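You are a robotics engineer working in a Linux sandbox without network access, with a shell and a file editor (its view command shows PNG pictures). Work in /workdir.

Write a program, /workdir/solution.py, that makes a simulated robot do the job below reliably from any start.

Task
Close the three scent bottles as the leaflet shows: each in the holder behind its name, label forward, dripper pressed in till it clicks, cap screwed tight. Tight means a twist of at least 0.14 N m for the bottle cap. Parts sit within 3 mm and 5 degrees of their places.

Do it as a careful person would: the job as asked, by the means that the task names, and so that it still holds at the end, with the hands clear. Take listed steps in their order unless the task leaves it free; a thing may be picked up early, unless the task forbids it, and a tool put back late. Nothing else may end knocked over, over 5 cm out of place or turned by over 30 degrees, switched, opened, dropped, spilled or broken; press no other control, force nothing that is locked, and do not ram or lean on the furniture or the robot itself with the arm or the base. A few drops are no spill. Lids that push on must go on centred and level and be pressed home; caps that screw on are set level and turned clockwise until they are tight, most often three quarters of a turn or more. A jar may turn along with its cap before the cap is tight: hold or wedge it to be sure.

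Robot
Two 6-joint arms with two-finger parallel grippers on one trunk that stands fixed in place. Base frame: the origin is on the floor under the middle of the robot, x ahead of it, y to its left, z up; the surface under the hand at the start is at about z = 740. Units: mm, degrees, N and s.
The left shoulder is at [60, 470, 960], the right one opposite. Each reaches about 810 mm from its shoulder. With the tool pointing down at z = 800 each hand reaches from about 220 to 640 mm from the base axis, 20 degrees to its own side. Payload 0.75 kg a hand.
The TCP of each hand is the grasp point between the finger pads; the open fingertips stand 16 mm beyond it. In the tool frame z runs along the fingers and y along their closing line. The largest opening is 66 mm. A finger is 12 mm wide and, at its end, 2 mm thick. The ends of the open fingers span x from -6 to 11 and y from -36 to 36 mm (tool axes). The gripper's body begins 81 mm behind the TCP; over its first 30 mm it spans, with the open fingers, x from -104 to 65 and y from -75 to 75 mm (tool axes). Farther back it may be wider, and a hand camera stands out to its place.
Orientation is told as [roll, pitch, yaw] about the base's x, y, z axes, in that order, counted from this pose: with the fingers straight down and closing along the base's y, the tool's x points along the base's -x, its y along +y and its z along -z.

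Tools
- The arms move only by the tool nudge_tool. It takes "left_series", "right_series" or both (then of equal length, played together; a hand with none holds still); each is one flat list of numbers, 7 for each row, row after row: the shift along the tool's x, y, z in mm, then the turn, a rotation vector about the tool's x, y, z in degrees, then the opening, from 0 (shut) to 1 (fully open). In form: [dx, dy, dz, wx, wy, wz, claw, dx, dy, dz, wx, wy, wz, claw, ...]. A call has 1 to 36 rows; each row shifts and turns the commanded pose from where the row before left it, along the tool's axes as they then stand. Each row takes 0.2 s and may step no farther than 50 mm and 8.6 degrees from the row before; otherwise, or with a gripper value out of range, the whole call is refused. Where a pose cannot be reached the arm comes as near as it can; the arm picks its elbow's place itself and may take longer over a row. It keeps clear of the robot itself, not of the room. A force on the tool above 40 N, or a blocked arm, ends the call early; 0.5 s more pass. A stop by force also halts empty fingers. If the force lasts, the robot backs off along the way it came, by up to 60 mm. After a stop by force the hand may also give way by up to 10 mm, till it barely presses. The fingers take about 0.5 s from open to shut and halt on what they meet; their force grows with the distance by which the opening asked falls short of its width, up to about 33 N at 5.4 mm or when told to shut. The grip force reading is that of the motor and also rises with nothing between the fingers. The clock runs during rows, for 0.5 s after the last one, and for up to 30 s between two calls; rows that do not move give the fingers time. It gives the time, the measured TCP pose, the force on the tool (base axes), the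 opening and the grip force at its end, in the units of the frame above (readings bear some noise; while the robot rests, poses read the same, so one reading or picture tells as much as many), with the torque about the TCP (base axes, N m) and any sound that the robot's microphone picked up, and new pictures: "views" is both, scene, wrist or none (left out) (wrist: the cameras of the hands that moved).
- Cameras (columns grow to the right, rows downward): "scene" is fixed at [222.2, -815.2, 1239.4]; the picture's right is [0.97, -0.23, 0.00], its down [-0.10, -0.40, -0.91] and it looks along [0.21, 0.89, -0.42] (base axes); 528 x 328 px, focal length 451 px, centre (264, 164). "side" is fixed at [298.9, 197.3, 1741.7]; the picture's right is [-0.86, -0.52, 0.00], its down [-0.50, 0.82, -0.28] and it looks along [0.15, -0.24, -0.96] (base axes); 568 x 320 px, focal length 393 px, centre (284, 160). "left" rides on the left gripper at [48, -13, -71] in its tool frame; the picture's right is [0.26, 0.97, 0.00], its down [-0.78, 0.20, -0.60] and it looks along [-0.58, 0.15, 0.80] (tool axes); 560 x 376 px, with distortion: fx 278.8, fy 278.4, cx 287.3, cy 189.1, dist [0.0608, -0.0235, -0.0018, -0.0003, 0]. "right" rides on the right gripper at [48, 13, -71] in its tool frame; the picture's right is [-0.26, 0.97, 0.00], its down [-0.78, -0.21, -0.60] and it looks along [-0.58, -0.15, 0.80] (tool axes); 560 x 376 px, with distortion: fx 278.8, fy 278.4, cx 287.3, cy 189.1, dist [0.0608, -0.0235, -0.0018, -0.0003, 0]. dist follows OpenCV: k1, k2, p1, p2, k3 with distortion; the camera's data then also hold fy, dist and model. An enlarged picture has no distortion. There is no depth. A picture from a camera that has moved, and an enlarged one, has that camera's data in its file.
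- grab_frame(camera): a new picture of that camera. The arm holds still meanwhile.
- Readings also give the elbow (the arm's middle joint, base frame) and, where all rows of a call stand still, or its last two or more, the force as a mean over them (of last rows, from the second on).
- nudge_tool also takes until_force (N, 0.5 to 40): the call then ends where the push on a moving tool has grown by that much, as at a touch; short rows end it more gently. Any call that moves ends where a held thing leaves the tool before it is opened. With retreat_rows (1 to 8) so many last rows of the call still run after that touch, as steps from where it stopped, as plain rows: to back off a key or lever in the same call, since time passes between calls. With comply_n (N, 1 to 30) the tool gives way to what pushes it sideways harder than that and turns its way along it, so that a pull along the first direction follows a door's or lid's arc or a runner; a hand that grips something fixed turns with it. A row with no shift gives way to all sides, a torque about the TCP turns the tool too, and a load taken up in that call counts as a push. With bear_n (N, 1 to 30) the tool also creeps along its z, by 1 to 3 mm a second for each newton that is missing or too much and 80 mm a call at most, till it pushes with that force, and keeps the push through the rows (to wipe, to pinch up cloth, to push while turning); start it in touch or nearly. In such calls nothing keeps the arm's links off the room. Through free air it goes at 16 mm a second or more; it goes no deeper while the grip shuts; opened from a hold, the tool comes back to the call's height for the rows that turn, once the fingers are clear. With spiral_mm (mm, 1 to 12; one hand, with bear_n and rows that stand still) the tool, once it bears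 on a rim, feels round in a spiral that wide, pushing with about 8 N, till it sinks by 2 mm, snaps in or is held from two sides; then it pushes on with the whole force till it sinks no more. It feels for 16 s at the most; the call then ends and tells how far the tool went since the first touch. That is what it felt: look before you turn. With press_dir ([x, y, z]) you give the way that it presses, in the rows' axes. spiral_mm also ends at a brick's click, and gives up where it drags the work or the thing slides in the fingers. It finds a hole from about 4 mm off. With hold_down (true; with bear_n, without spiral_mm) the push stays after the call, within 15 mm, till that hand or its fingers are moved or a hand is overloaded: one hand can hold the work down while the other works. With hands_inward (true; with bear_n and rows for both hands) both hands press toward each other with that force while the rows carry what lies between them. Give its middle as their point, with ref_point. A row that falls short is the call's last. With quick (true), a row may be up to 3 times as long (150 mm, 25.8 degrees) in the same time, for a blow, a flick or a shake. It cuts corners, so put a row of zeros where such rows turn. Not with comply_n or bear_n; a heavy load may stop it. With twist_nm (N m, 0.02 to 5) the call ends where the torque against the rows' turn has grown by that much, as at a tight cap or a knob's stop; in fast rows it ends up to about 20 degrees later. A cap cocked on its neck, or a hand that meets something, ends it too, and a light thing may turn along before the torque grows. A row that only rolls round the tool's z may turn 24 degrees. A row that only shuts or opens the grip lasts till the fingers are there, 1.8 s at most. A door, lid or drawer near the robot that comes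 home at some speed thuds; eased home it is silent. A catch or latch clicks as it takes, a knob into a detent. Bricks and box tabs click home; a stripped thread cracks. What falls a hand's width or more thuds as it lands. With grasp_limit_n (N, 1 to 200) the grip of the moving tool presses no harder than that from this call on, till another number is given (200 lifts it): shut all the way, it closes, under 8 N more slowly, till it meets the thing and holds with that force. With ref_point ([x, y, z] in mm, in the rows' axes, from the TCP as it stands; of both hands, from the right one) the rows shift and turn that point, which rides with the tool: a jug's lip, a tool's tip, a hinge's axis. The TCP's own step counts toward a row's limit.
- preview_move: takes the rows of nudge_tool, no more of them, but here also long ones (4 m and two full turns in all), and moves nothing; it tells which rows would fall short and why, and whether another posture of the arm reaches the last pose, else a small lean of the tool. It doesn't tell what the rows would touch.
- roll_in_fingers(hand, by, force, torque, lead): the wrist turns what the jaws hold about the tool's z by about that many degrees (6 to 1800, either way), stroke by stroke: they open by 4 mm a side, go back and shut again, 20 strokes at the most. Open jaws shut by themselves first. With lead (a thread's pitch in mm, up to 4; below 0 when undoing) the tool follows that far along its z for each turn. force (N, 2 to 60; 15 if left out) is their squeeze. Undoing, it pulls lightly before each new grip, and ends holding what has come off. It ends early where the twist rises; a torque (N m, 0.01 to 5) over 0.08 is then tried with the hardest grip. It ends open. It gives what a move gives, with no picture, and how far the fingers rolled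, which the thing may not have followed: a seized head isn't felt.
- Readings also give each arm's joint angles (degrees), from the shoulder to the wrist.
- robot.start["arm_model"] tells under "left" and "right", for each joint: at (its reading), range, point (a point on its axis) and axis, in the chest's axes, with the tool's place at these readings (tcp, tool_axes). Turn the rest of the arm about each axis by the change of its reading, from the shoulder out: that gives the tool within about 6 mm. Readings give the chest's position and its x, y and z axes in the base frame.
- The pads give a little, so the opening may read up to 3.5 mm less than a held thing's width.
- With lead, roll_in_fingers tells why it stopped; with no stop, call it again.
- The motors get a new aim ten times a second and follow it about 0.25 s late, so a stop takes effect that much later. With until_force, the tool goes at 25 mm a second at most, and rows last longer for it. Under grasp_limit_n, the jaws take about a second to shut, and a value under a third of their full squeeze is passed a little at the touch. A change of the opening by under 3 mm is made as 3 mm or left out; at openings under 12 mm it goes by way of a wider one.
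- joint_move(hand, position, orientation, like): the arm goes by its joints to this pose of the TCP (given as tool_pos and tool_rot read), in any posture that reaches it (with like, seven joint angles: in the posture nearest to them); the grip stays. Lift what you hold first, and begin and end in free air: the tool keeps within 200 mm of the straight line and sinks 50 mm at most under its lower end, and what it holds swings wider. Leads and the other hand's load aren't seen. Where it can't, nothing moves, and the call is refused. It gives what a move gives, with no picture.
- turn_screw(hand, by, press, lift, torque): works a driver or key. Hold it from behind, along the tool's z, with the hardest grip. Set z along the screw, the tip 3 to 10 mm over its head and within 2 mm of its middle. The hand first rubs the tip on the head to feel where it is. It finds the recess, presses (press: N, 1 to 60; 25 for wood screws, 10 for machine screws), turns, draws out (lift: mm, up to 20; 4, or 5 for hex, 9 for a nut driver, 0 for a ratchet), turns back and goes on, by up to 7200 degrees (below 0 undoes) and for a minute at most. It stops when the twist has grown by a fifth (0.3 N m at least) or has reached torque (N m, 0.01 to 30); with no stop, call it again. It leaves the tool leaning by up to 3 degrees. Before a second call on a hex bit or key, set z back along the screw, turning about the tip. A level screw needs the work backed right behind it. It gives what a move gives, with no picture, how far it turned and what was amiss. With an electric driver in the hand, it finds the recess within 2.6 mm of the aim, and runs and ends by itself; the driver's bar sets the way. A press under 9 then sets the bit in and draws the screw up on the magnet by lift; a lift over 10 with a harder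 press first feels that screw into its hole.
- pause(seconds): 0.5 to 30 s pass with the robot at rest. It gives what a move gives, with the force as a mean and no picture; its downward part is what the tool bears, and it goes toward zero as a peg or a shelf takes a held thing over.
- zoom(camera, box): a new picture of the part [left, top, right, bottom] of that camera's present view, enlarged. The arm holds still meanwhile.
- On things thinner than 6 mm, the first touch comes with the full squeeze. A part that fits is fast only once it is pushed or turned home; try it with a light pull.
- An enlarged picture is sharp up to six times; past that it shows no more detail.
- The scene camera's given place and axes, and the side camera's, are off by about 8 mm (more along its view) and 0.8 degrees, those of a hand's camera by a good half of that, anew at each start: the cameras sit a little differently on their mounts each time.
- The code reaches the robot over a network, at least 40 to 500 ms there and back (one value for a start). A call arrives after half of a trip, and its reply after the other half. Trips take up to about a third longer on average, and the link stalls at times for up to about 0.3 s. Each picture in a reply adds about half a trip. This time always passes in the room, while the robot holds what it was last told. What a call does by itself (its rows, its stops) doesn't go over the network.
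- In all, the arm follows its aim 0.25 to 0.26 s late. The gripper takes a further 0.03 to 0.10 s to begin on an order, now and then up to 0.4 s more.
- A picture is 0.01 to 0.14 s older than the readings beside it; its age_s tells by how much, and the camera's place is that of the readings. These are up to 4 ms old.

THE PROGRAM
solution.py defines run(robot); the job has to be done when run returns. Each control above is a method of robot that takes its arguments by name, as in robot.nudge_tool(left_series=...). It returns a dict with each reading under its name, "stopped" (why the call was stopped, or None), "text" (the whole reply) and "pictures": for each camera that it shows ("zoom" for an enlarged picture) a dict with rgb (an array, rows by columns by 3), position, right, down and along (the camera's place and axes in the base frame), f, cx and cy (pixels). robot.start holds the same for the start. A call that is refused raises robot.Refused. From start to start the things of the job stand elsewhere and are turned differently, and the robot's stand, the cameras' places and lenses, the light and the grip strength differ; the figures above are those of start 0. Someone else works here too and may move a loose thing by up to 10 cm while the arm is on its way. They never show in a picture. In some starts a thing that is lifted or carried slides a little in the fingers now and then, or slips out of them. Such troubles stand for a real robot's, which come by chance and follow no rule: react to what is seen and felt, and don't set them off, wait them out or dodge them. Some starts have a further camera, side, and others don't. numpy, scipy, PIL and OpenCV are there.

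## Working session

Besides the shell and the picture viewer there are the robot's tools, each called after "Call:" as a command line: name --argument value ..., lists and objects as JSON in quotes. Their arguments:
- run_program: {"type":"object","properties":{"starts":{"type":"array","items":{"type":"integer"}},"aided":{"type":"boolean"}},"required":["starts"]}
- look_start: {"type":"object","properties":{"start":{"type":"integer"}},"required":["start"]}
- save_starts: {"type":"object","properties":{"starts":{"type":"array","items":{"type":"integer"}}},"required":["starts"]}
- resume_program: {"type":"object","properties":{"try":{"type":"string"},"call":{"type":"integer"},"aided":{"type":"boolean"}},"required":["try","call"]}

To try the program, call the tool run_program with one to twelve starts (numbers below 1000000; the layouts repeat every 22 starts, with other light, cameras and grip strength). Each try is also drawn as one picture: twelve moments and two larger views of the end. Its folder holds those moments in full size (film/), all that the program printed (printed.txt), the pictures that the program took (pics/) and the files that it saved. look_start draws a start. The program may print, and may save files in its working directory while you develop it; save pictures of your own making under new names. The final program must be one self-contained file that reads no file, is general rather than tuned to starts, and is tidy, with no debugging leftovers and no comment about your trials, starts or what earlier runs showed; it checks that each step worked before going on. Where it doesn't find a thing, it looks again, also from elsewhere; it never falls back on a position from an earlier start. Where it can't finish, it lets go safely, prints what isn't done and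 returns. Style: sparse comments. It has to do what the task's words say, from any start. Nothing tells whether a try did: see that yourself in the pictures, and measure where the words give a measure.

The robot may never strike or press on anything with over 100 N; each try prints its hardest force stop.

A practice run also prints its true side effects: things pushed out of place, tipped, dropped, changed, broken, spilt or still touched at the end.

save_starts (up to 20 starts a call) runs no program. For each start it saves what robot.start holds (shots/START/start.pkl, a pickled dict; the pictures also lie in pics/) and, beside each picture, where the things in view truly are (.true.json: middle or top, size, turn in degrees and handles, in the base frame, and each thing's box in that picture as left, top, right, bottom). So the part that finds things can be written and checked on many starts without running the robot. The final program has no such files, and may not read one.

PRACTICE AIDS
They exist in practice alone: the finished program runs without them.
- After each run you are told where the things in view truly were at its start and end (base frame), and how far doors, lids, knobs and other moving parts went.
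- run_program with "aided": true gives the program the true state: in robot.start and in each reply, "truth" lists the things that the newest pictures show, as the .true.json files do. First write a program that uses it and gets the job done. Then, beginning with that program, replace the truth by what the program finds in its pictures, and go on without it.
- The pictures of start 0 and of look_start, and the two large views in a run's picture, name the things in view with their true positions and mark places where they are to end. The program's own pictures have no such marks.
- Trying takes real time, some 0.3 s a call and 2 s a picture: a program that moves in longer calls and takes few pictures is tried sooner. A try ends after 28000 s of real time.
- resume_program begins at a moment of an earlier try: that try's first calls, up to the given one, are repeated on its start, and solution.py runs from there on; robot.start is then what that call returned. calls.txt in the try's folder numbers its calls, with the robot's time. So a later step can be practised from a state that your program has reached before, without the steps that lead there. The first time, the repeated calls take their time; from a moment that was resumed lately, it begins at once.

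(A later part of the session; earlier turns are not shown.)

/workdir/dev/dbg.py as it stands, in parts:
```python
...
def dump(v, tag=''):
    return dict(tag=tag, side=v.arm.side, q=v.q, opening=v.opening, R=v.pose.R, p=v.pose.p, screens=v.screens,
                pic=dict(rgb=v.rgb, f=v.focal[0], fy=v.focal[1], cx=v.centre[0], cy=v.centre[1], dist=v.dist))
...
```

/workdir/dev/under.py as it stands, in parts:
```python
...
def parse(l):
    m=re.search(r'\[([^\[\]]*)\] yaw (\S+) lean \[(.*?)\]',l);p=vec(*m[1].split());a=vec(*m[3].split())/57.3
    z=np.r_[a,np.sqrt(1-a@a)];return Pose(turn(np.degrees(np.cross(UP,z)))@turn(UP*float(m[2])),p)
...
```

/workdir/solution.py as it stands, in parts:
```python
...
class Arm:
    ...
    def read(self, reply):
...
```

View /workdir/runs/041_start2005/film.png

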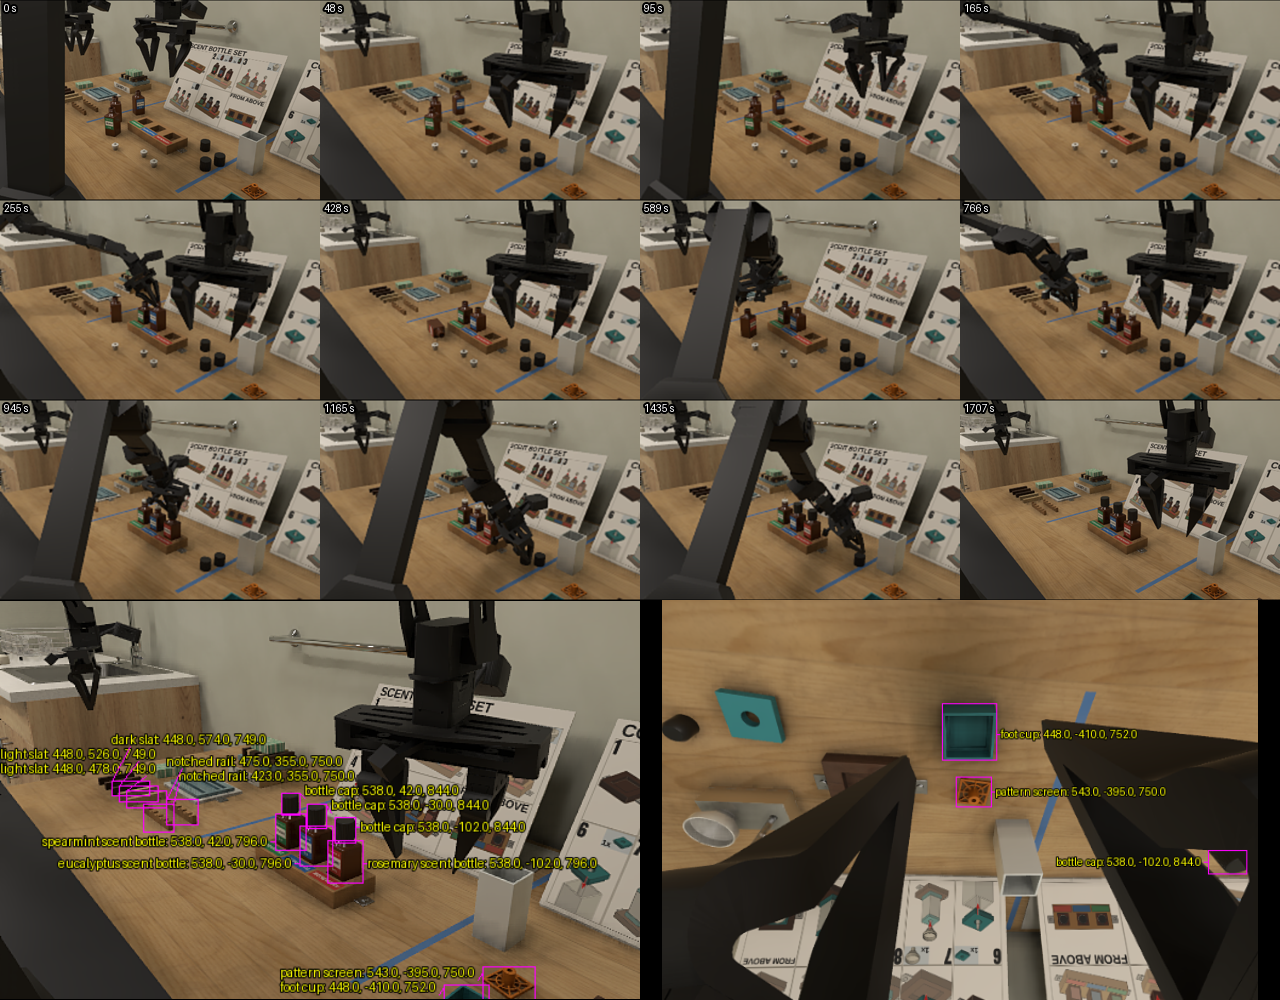

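```bash
cd /workdir; python3 dev/stat.py 031 | grep -v "^     " | cut -c1-220; python3 dev/stat.py 027 | grep -v "^     " | cut -c1-220; python3 - <<'E'
import ast
def fn(p):
    t=ast.parse(open(p).read());return {n.name:ast.dump(n) for n in ast.walk(t) if isinstance(n,ast.FunctionDef)}
a,b=fn('bak/solution_v030_final.py'),fn('solution.py')
print({k:a[k]==b[k] for k in('press','press_again','stroke','screw','gauge')})
E
cmp solution.py runs/041_start2011/solution.py && echo same as tested
```

```text
start34 moves 12 press 12 9 6 tight 81.8:0.2 81.7:0.59 81.5:0.4 81.6:0.28 81.5:0.38 82.0:0.26 81.8:0.27 81.8:0.28
start35 moves 11 press 15 6 9 tight 81.6:0.23 81.1:0.53 81.2:0.51 81.5:0.23 81.1:0.29 81.0:0.41 81.6:0.21 81.2:0.27 81.2:0.28
start36 moves 9 press 21 6 15 tight 82.1:0.19 81.5:0.27 81.7:0.28 81.9:0.21 81.7:0.47 81.4:0.28 82.0:0.28 81.8:0.4
start37 moves 10 press 12 6 12 tight 82.2:0.18 82.0:0.29 81.7:0.44 81.4:0.26 81.5:0.38 81.6:0.51 82.0:0.48 81.7:0.46
start38 moves 10 press 15 12 6 tight 81.9:0.39 81.7:0.37 81.6:0.43 81.5:0.32 81.7:0.36 81.6:0.52
start39 moves 10 press 9 15 6 tight 82.0:0.22 81.6:0.32 81.8:0.46 81.7:0.26 81.8:0.27 81.6:0.3 82.0:0.34 82.0:0.34
start40 moves 10 press 15 12 9 tight 81.9:0.26 81.8:0.29 81.9:0.26 81.7:0.42 82.2:0.27 82.1:0.28 81.8:0.26 81.7:0.43 81.6:0.37
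start41 moves 12 press 15 6 6 tight 81.8:0.28 81.8:0.3 81.8:0.19 81.4:0.47 81.2:0.29 81.7:0.47 81.6:0.48
start42 moves 11 press 15 18 15 tight 81.7:0.4 81.5:0.32 81.7:0.28 81.7:0.44 81.7:0.23 81.3:0.34 81.0:0.26 81.1:0.27
start43 moves 11 press 12 12 6 tight 82.2:0.26 81.5:0.48 81.6:0.29 82.0:0.38 81.9:0.35 82.3:0.27 82.0:0.26 81.9:0.44
tart116 moves 10 press 15 6 6 tight 81.9:0.34 81.6:0.52 81.6:0.2 81.3:0.27 81.0:0.43 81.9:0.28 81.8:0.27
tart117 moves 12 press 6 6 6 tight 81.8:0.27 81.6:0.28 82.4:0.27 82.0:0.29 81.5:0.37 81.0:0.38
tart118 moves 10 press 18 15 15 tight 80.8:0.5 81.1:0.34 81.8:0.21 81.5:0.44 81.6:0.38 81.3:0.19 81.1:0.26 81.2:0.48 81.1:0.38
tart119 moves 12 press 18 6 18 tight 82.1:0.21 81.8:0.44 81.7:0.3 81.6:0.26 81.5:0.29 81.4:0.5 81.8:0.3 81.5:0.38
tart120 moves 10 press 6 12 15 tight 81.7:0.2 81.3:0.42 81.5:0.33 81.7:0.2 81.3:0.27 81.2:0.3 82.0:0.54 81.9:0.42
tart121 moves 9 press 9 9 12 tight 82.3:0.27 81.9:0.7 81.9:0.27 81.4:0.35 82.0:0.45 81.8:0.38
tart132 moves 11 press 6 18 6 tight 81.8:0.27 81.5:0.33 81.8:0.26 81.5:0.32 81.5:0.41 81.9:0.32 81.6:0.35
tart133 moves 10 press 15 15 18 tight 81.8:0.21 81.2:0.42 81.2:0.44 81.7:0.2 81.3:0.4 81.1:0.31 81.6:0.22 81.5:0.27 81.2:0.27
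tart134 moves 9 press 12 18 15 tight 81.9:0.41 82.0:0.28 81.8:0.41 81.2:0.53 82.0:0.34 81.8:0.28
tart135 moves 10 press 15 18 tight 81.7:0.45 81.6:0.45 81.3:0.27 81.4:0.27 81.9:0.27 81.8:0.44
tart136 moves 12 press 6 15 9 tight 81.5:0.34 81.2:0.28 81.9:0.19 81.3:0.37 81.7:0.4 82.4:0.23 82.0:0.26 81.9:0.36 81.9:0.28
tart137 moves 11 press 6 15 15 tight 81.8:0.18 81.6:0.29 81.4:0.43 81.1:0.26 80.8:0.48 81.0:0.34 82.0:0.42 81.9:0.31
{'press': True, 'press_again': True, 'stroke': True, 'screw': True, 'gauge': True}
same as tested
```

View /workdir/runs/041_start2004/film.png

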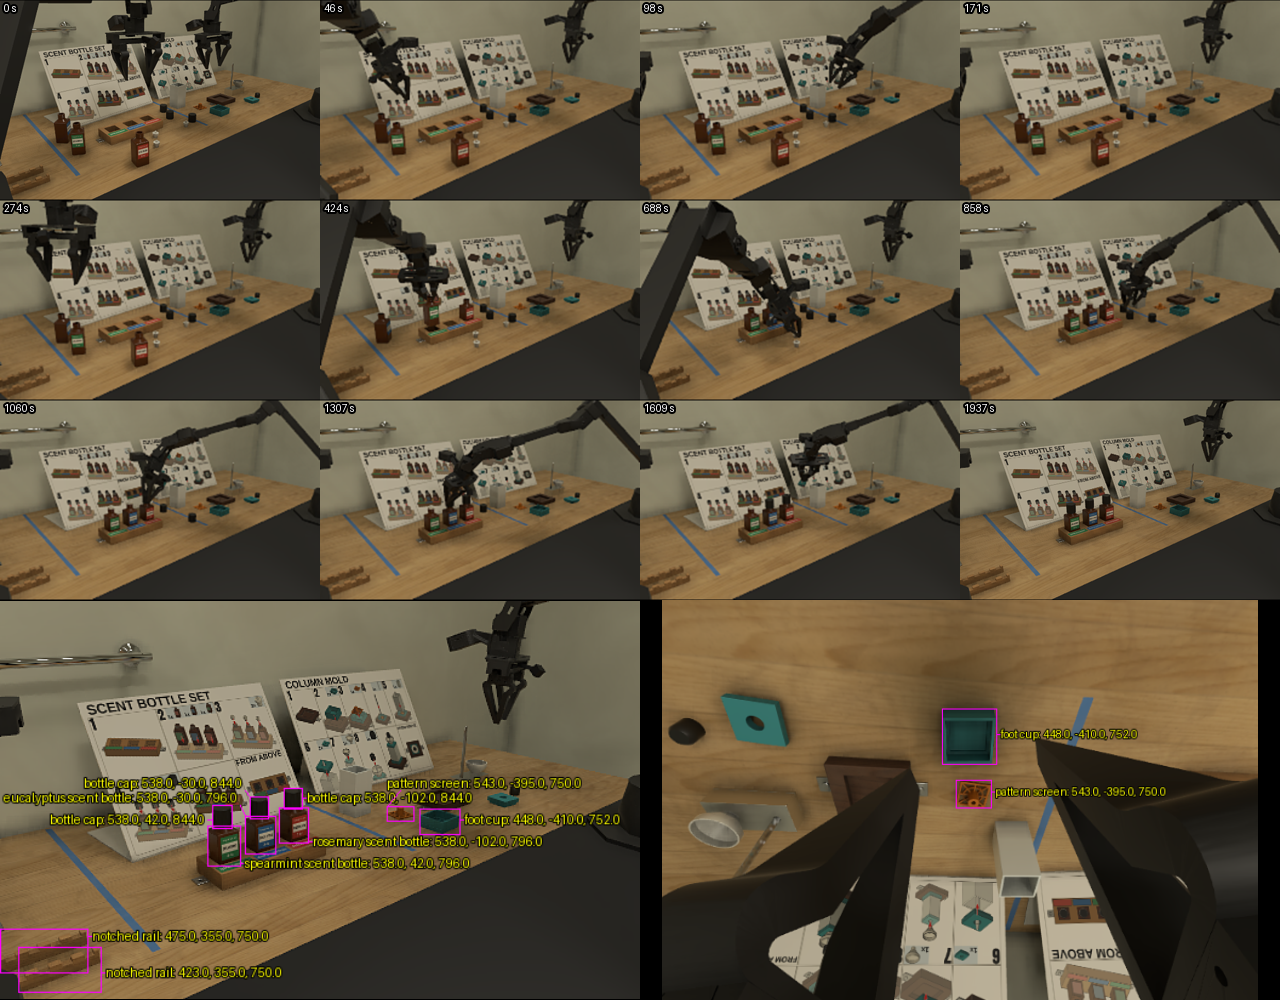

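View /workdir/runs/041_start2007/film.png

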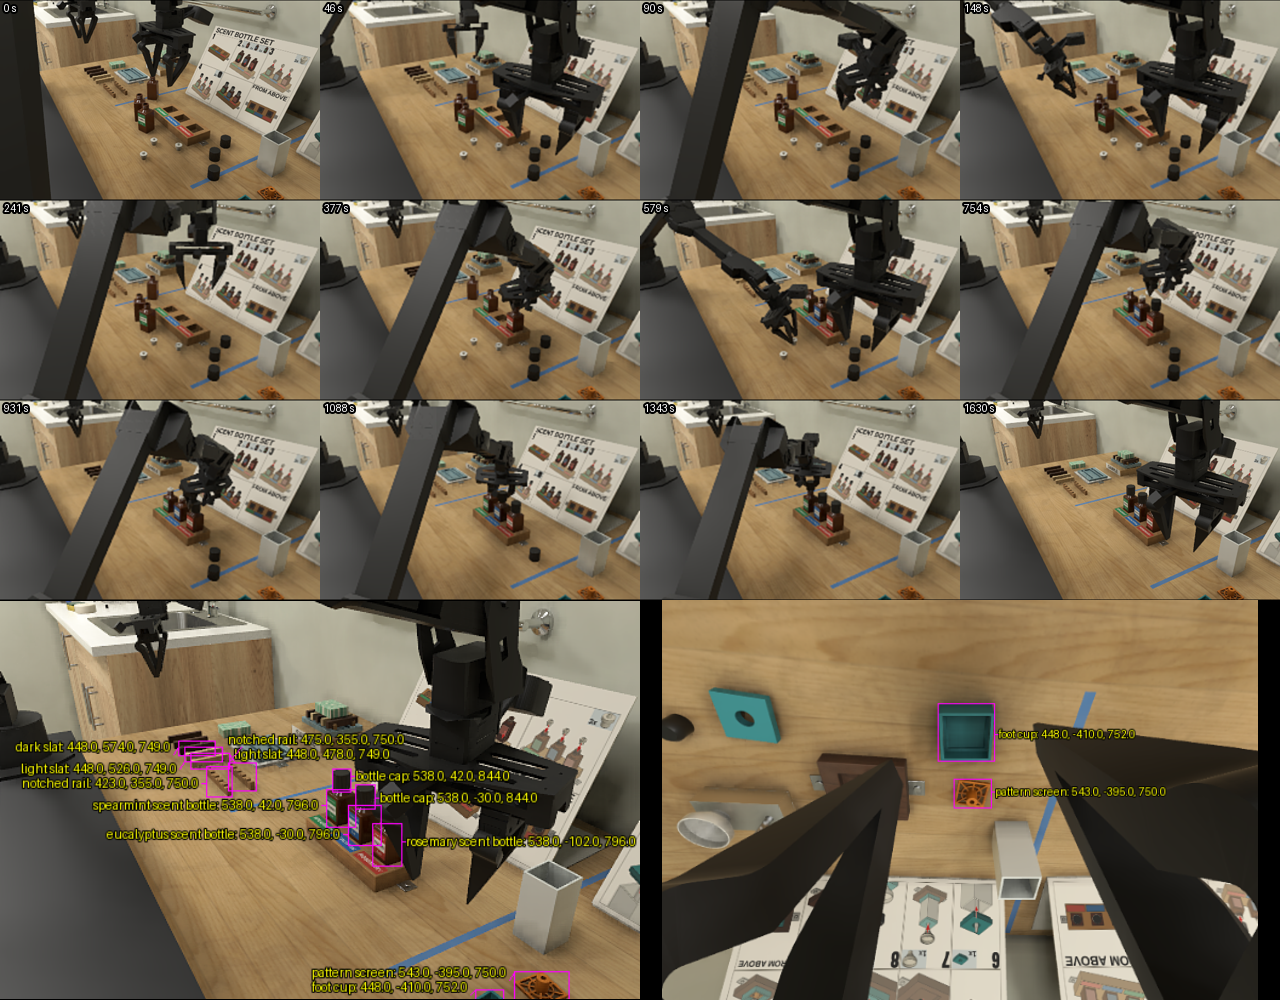

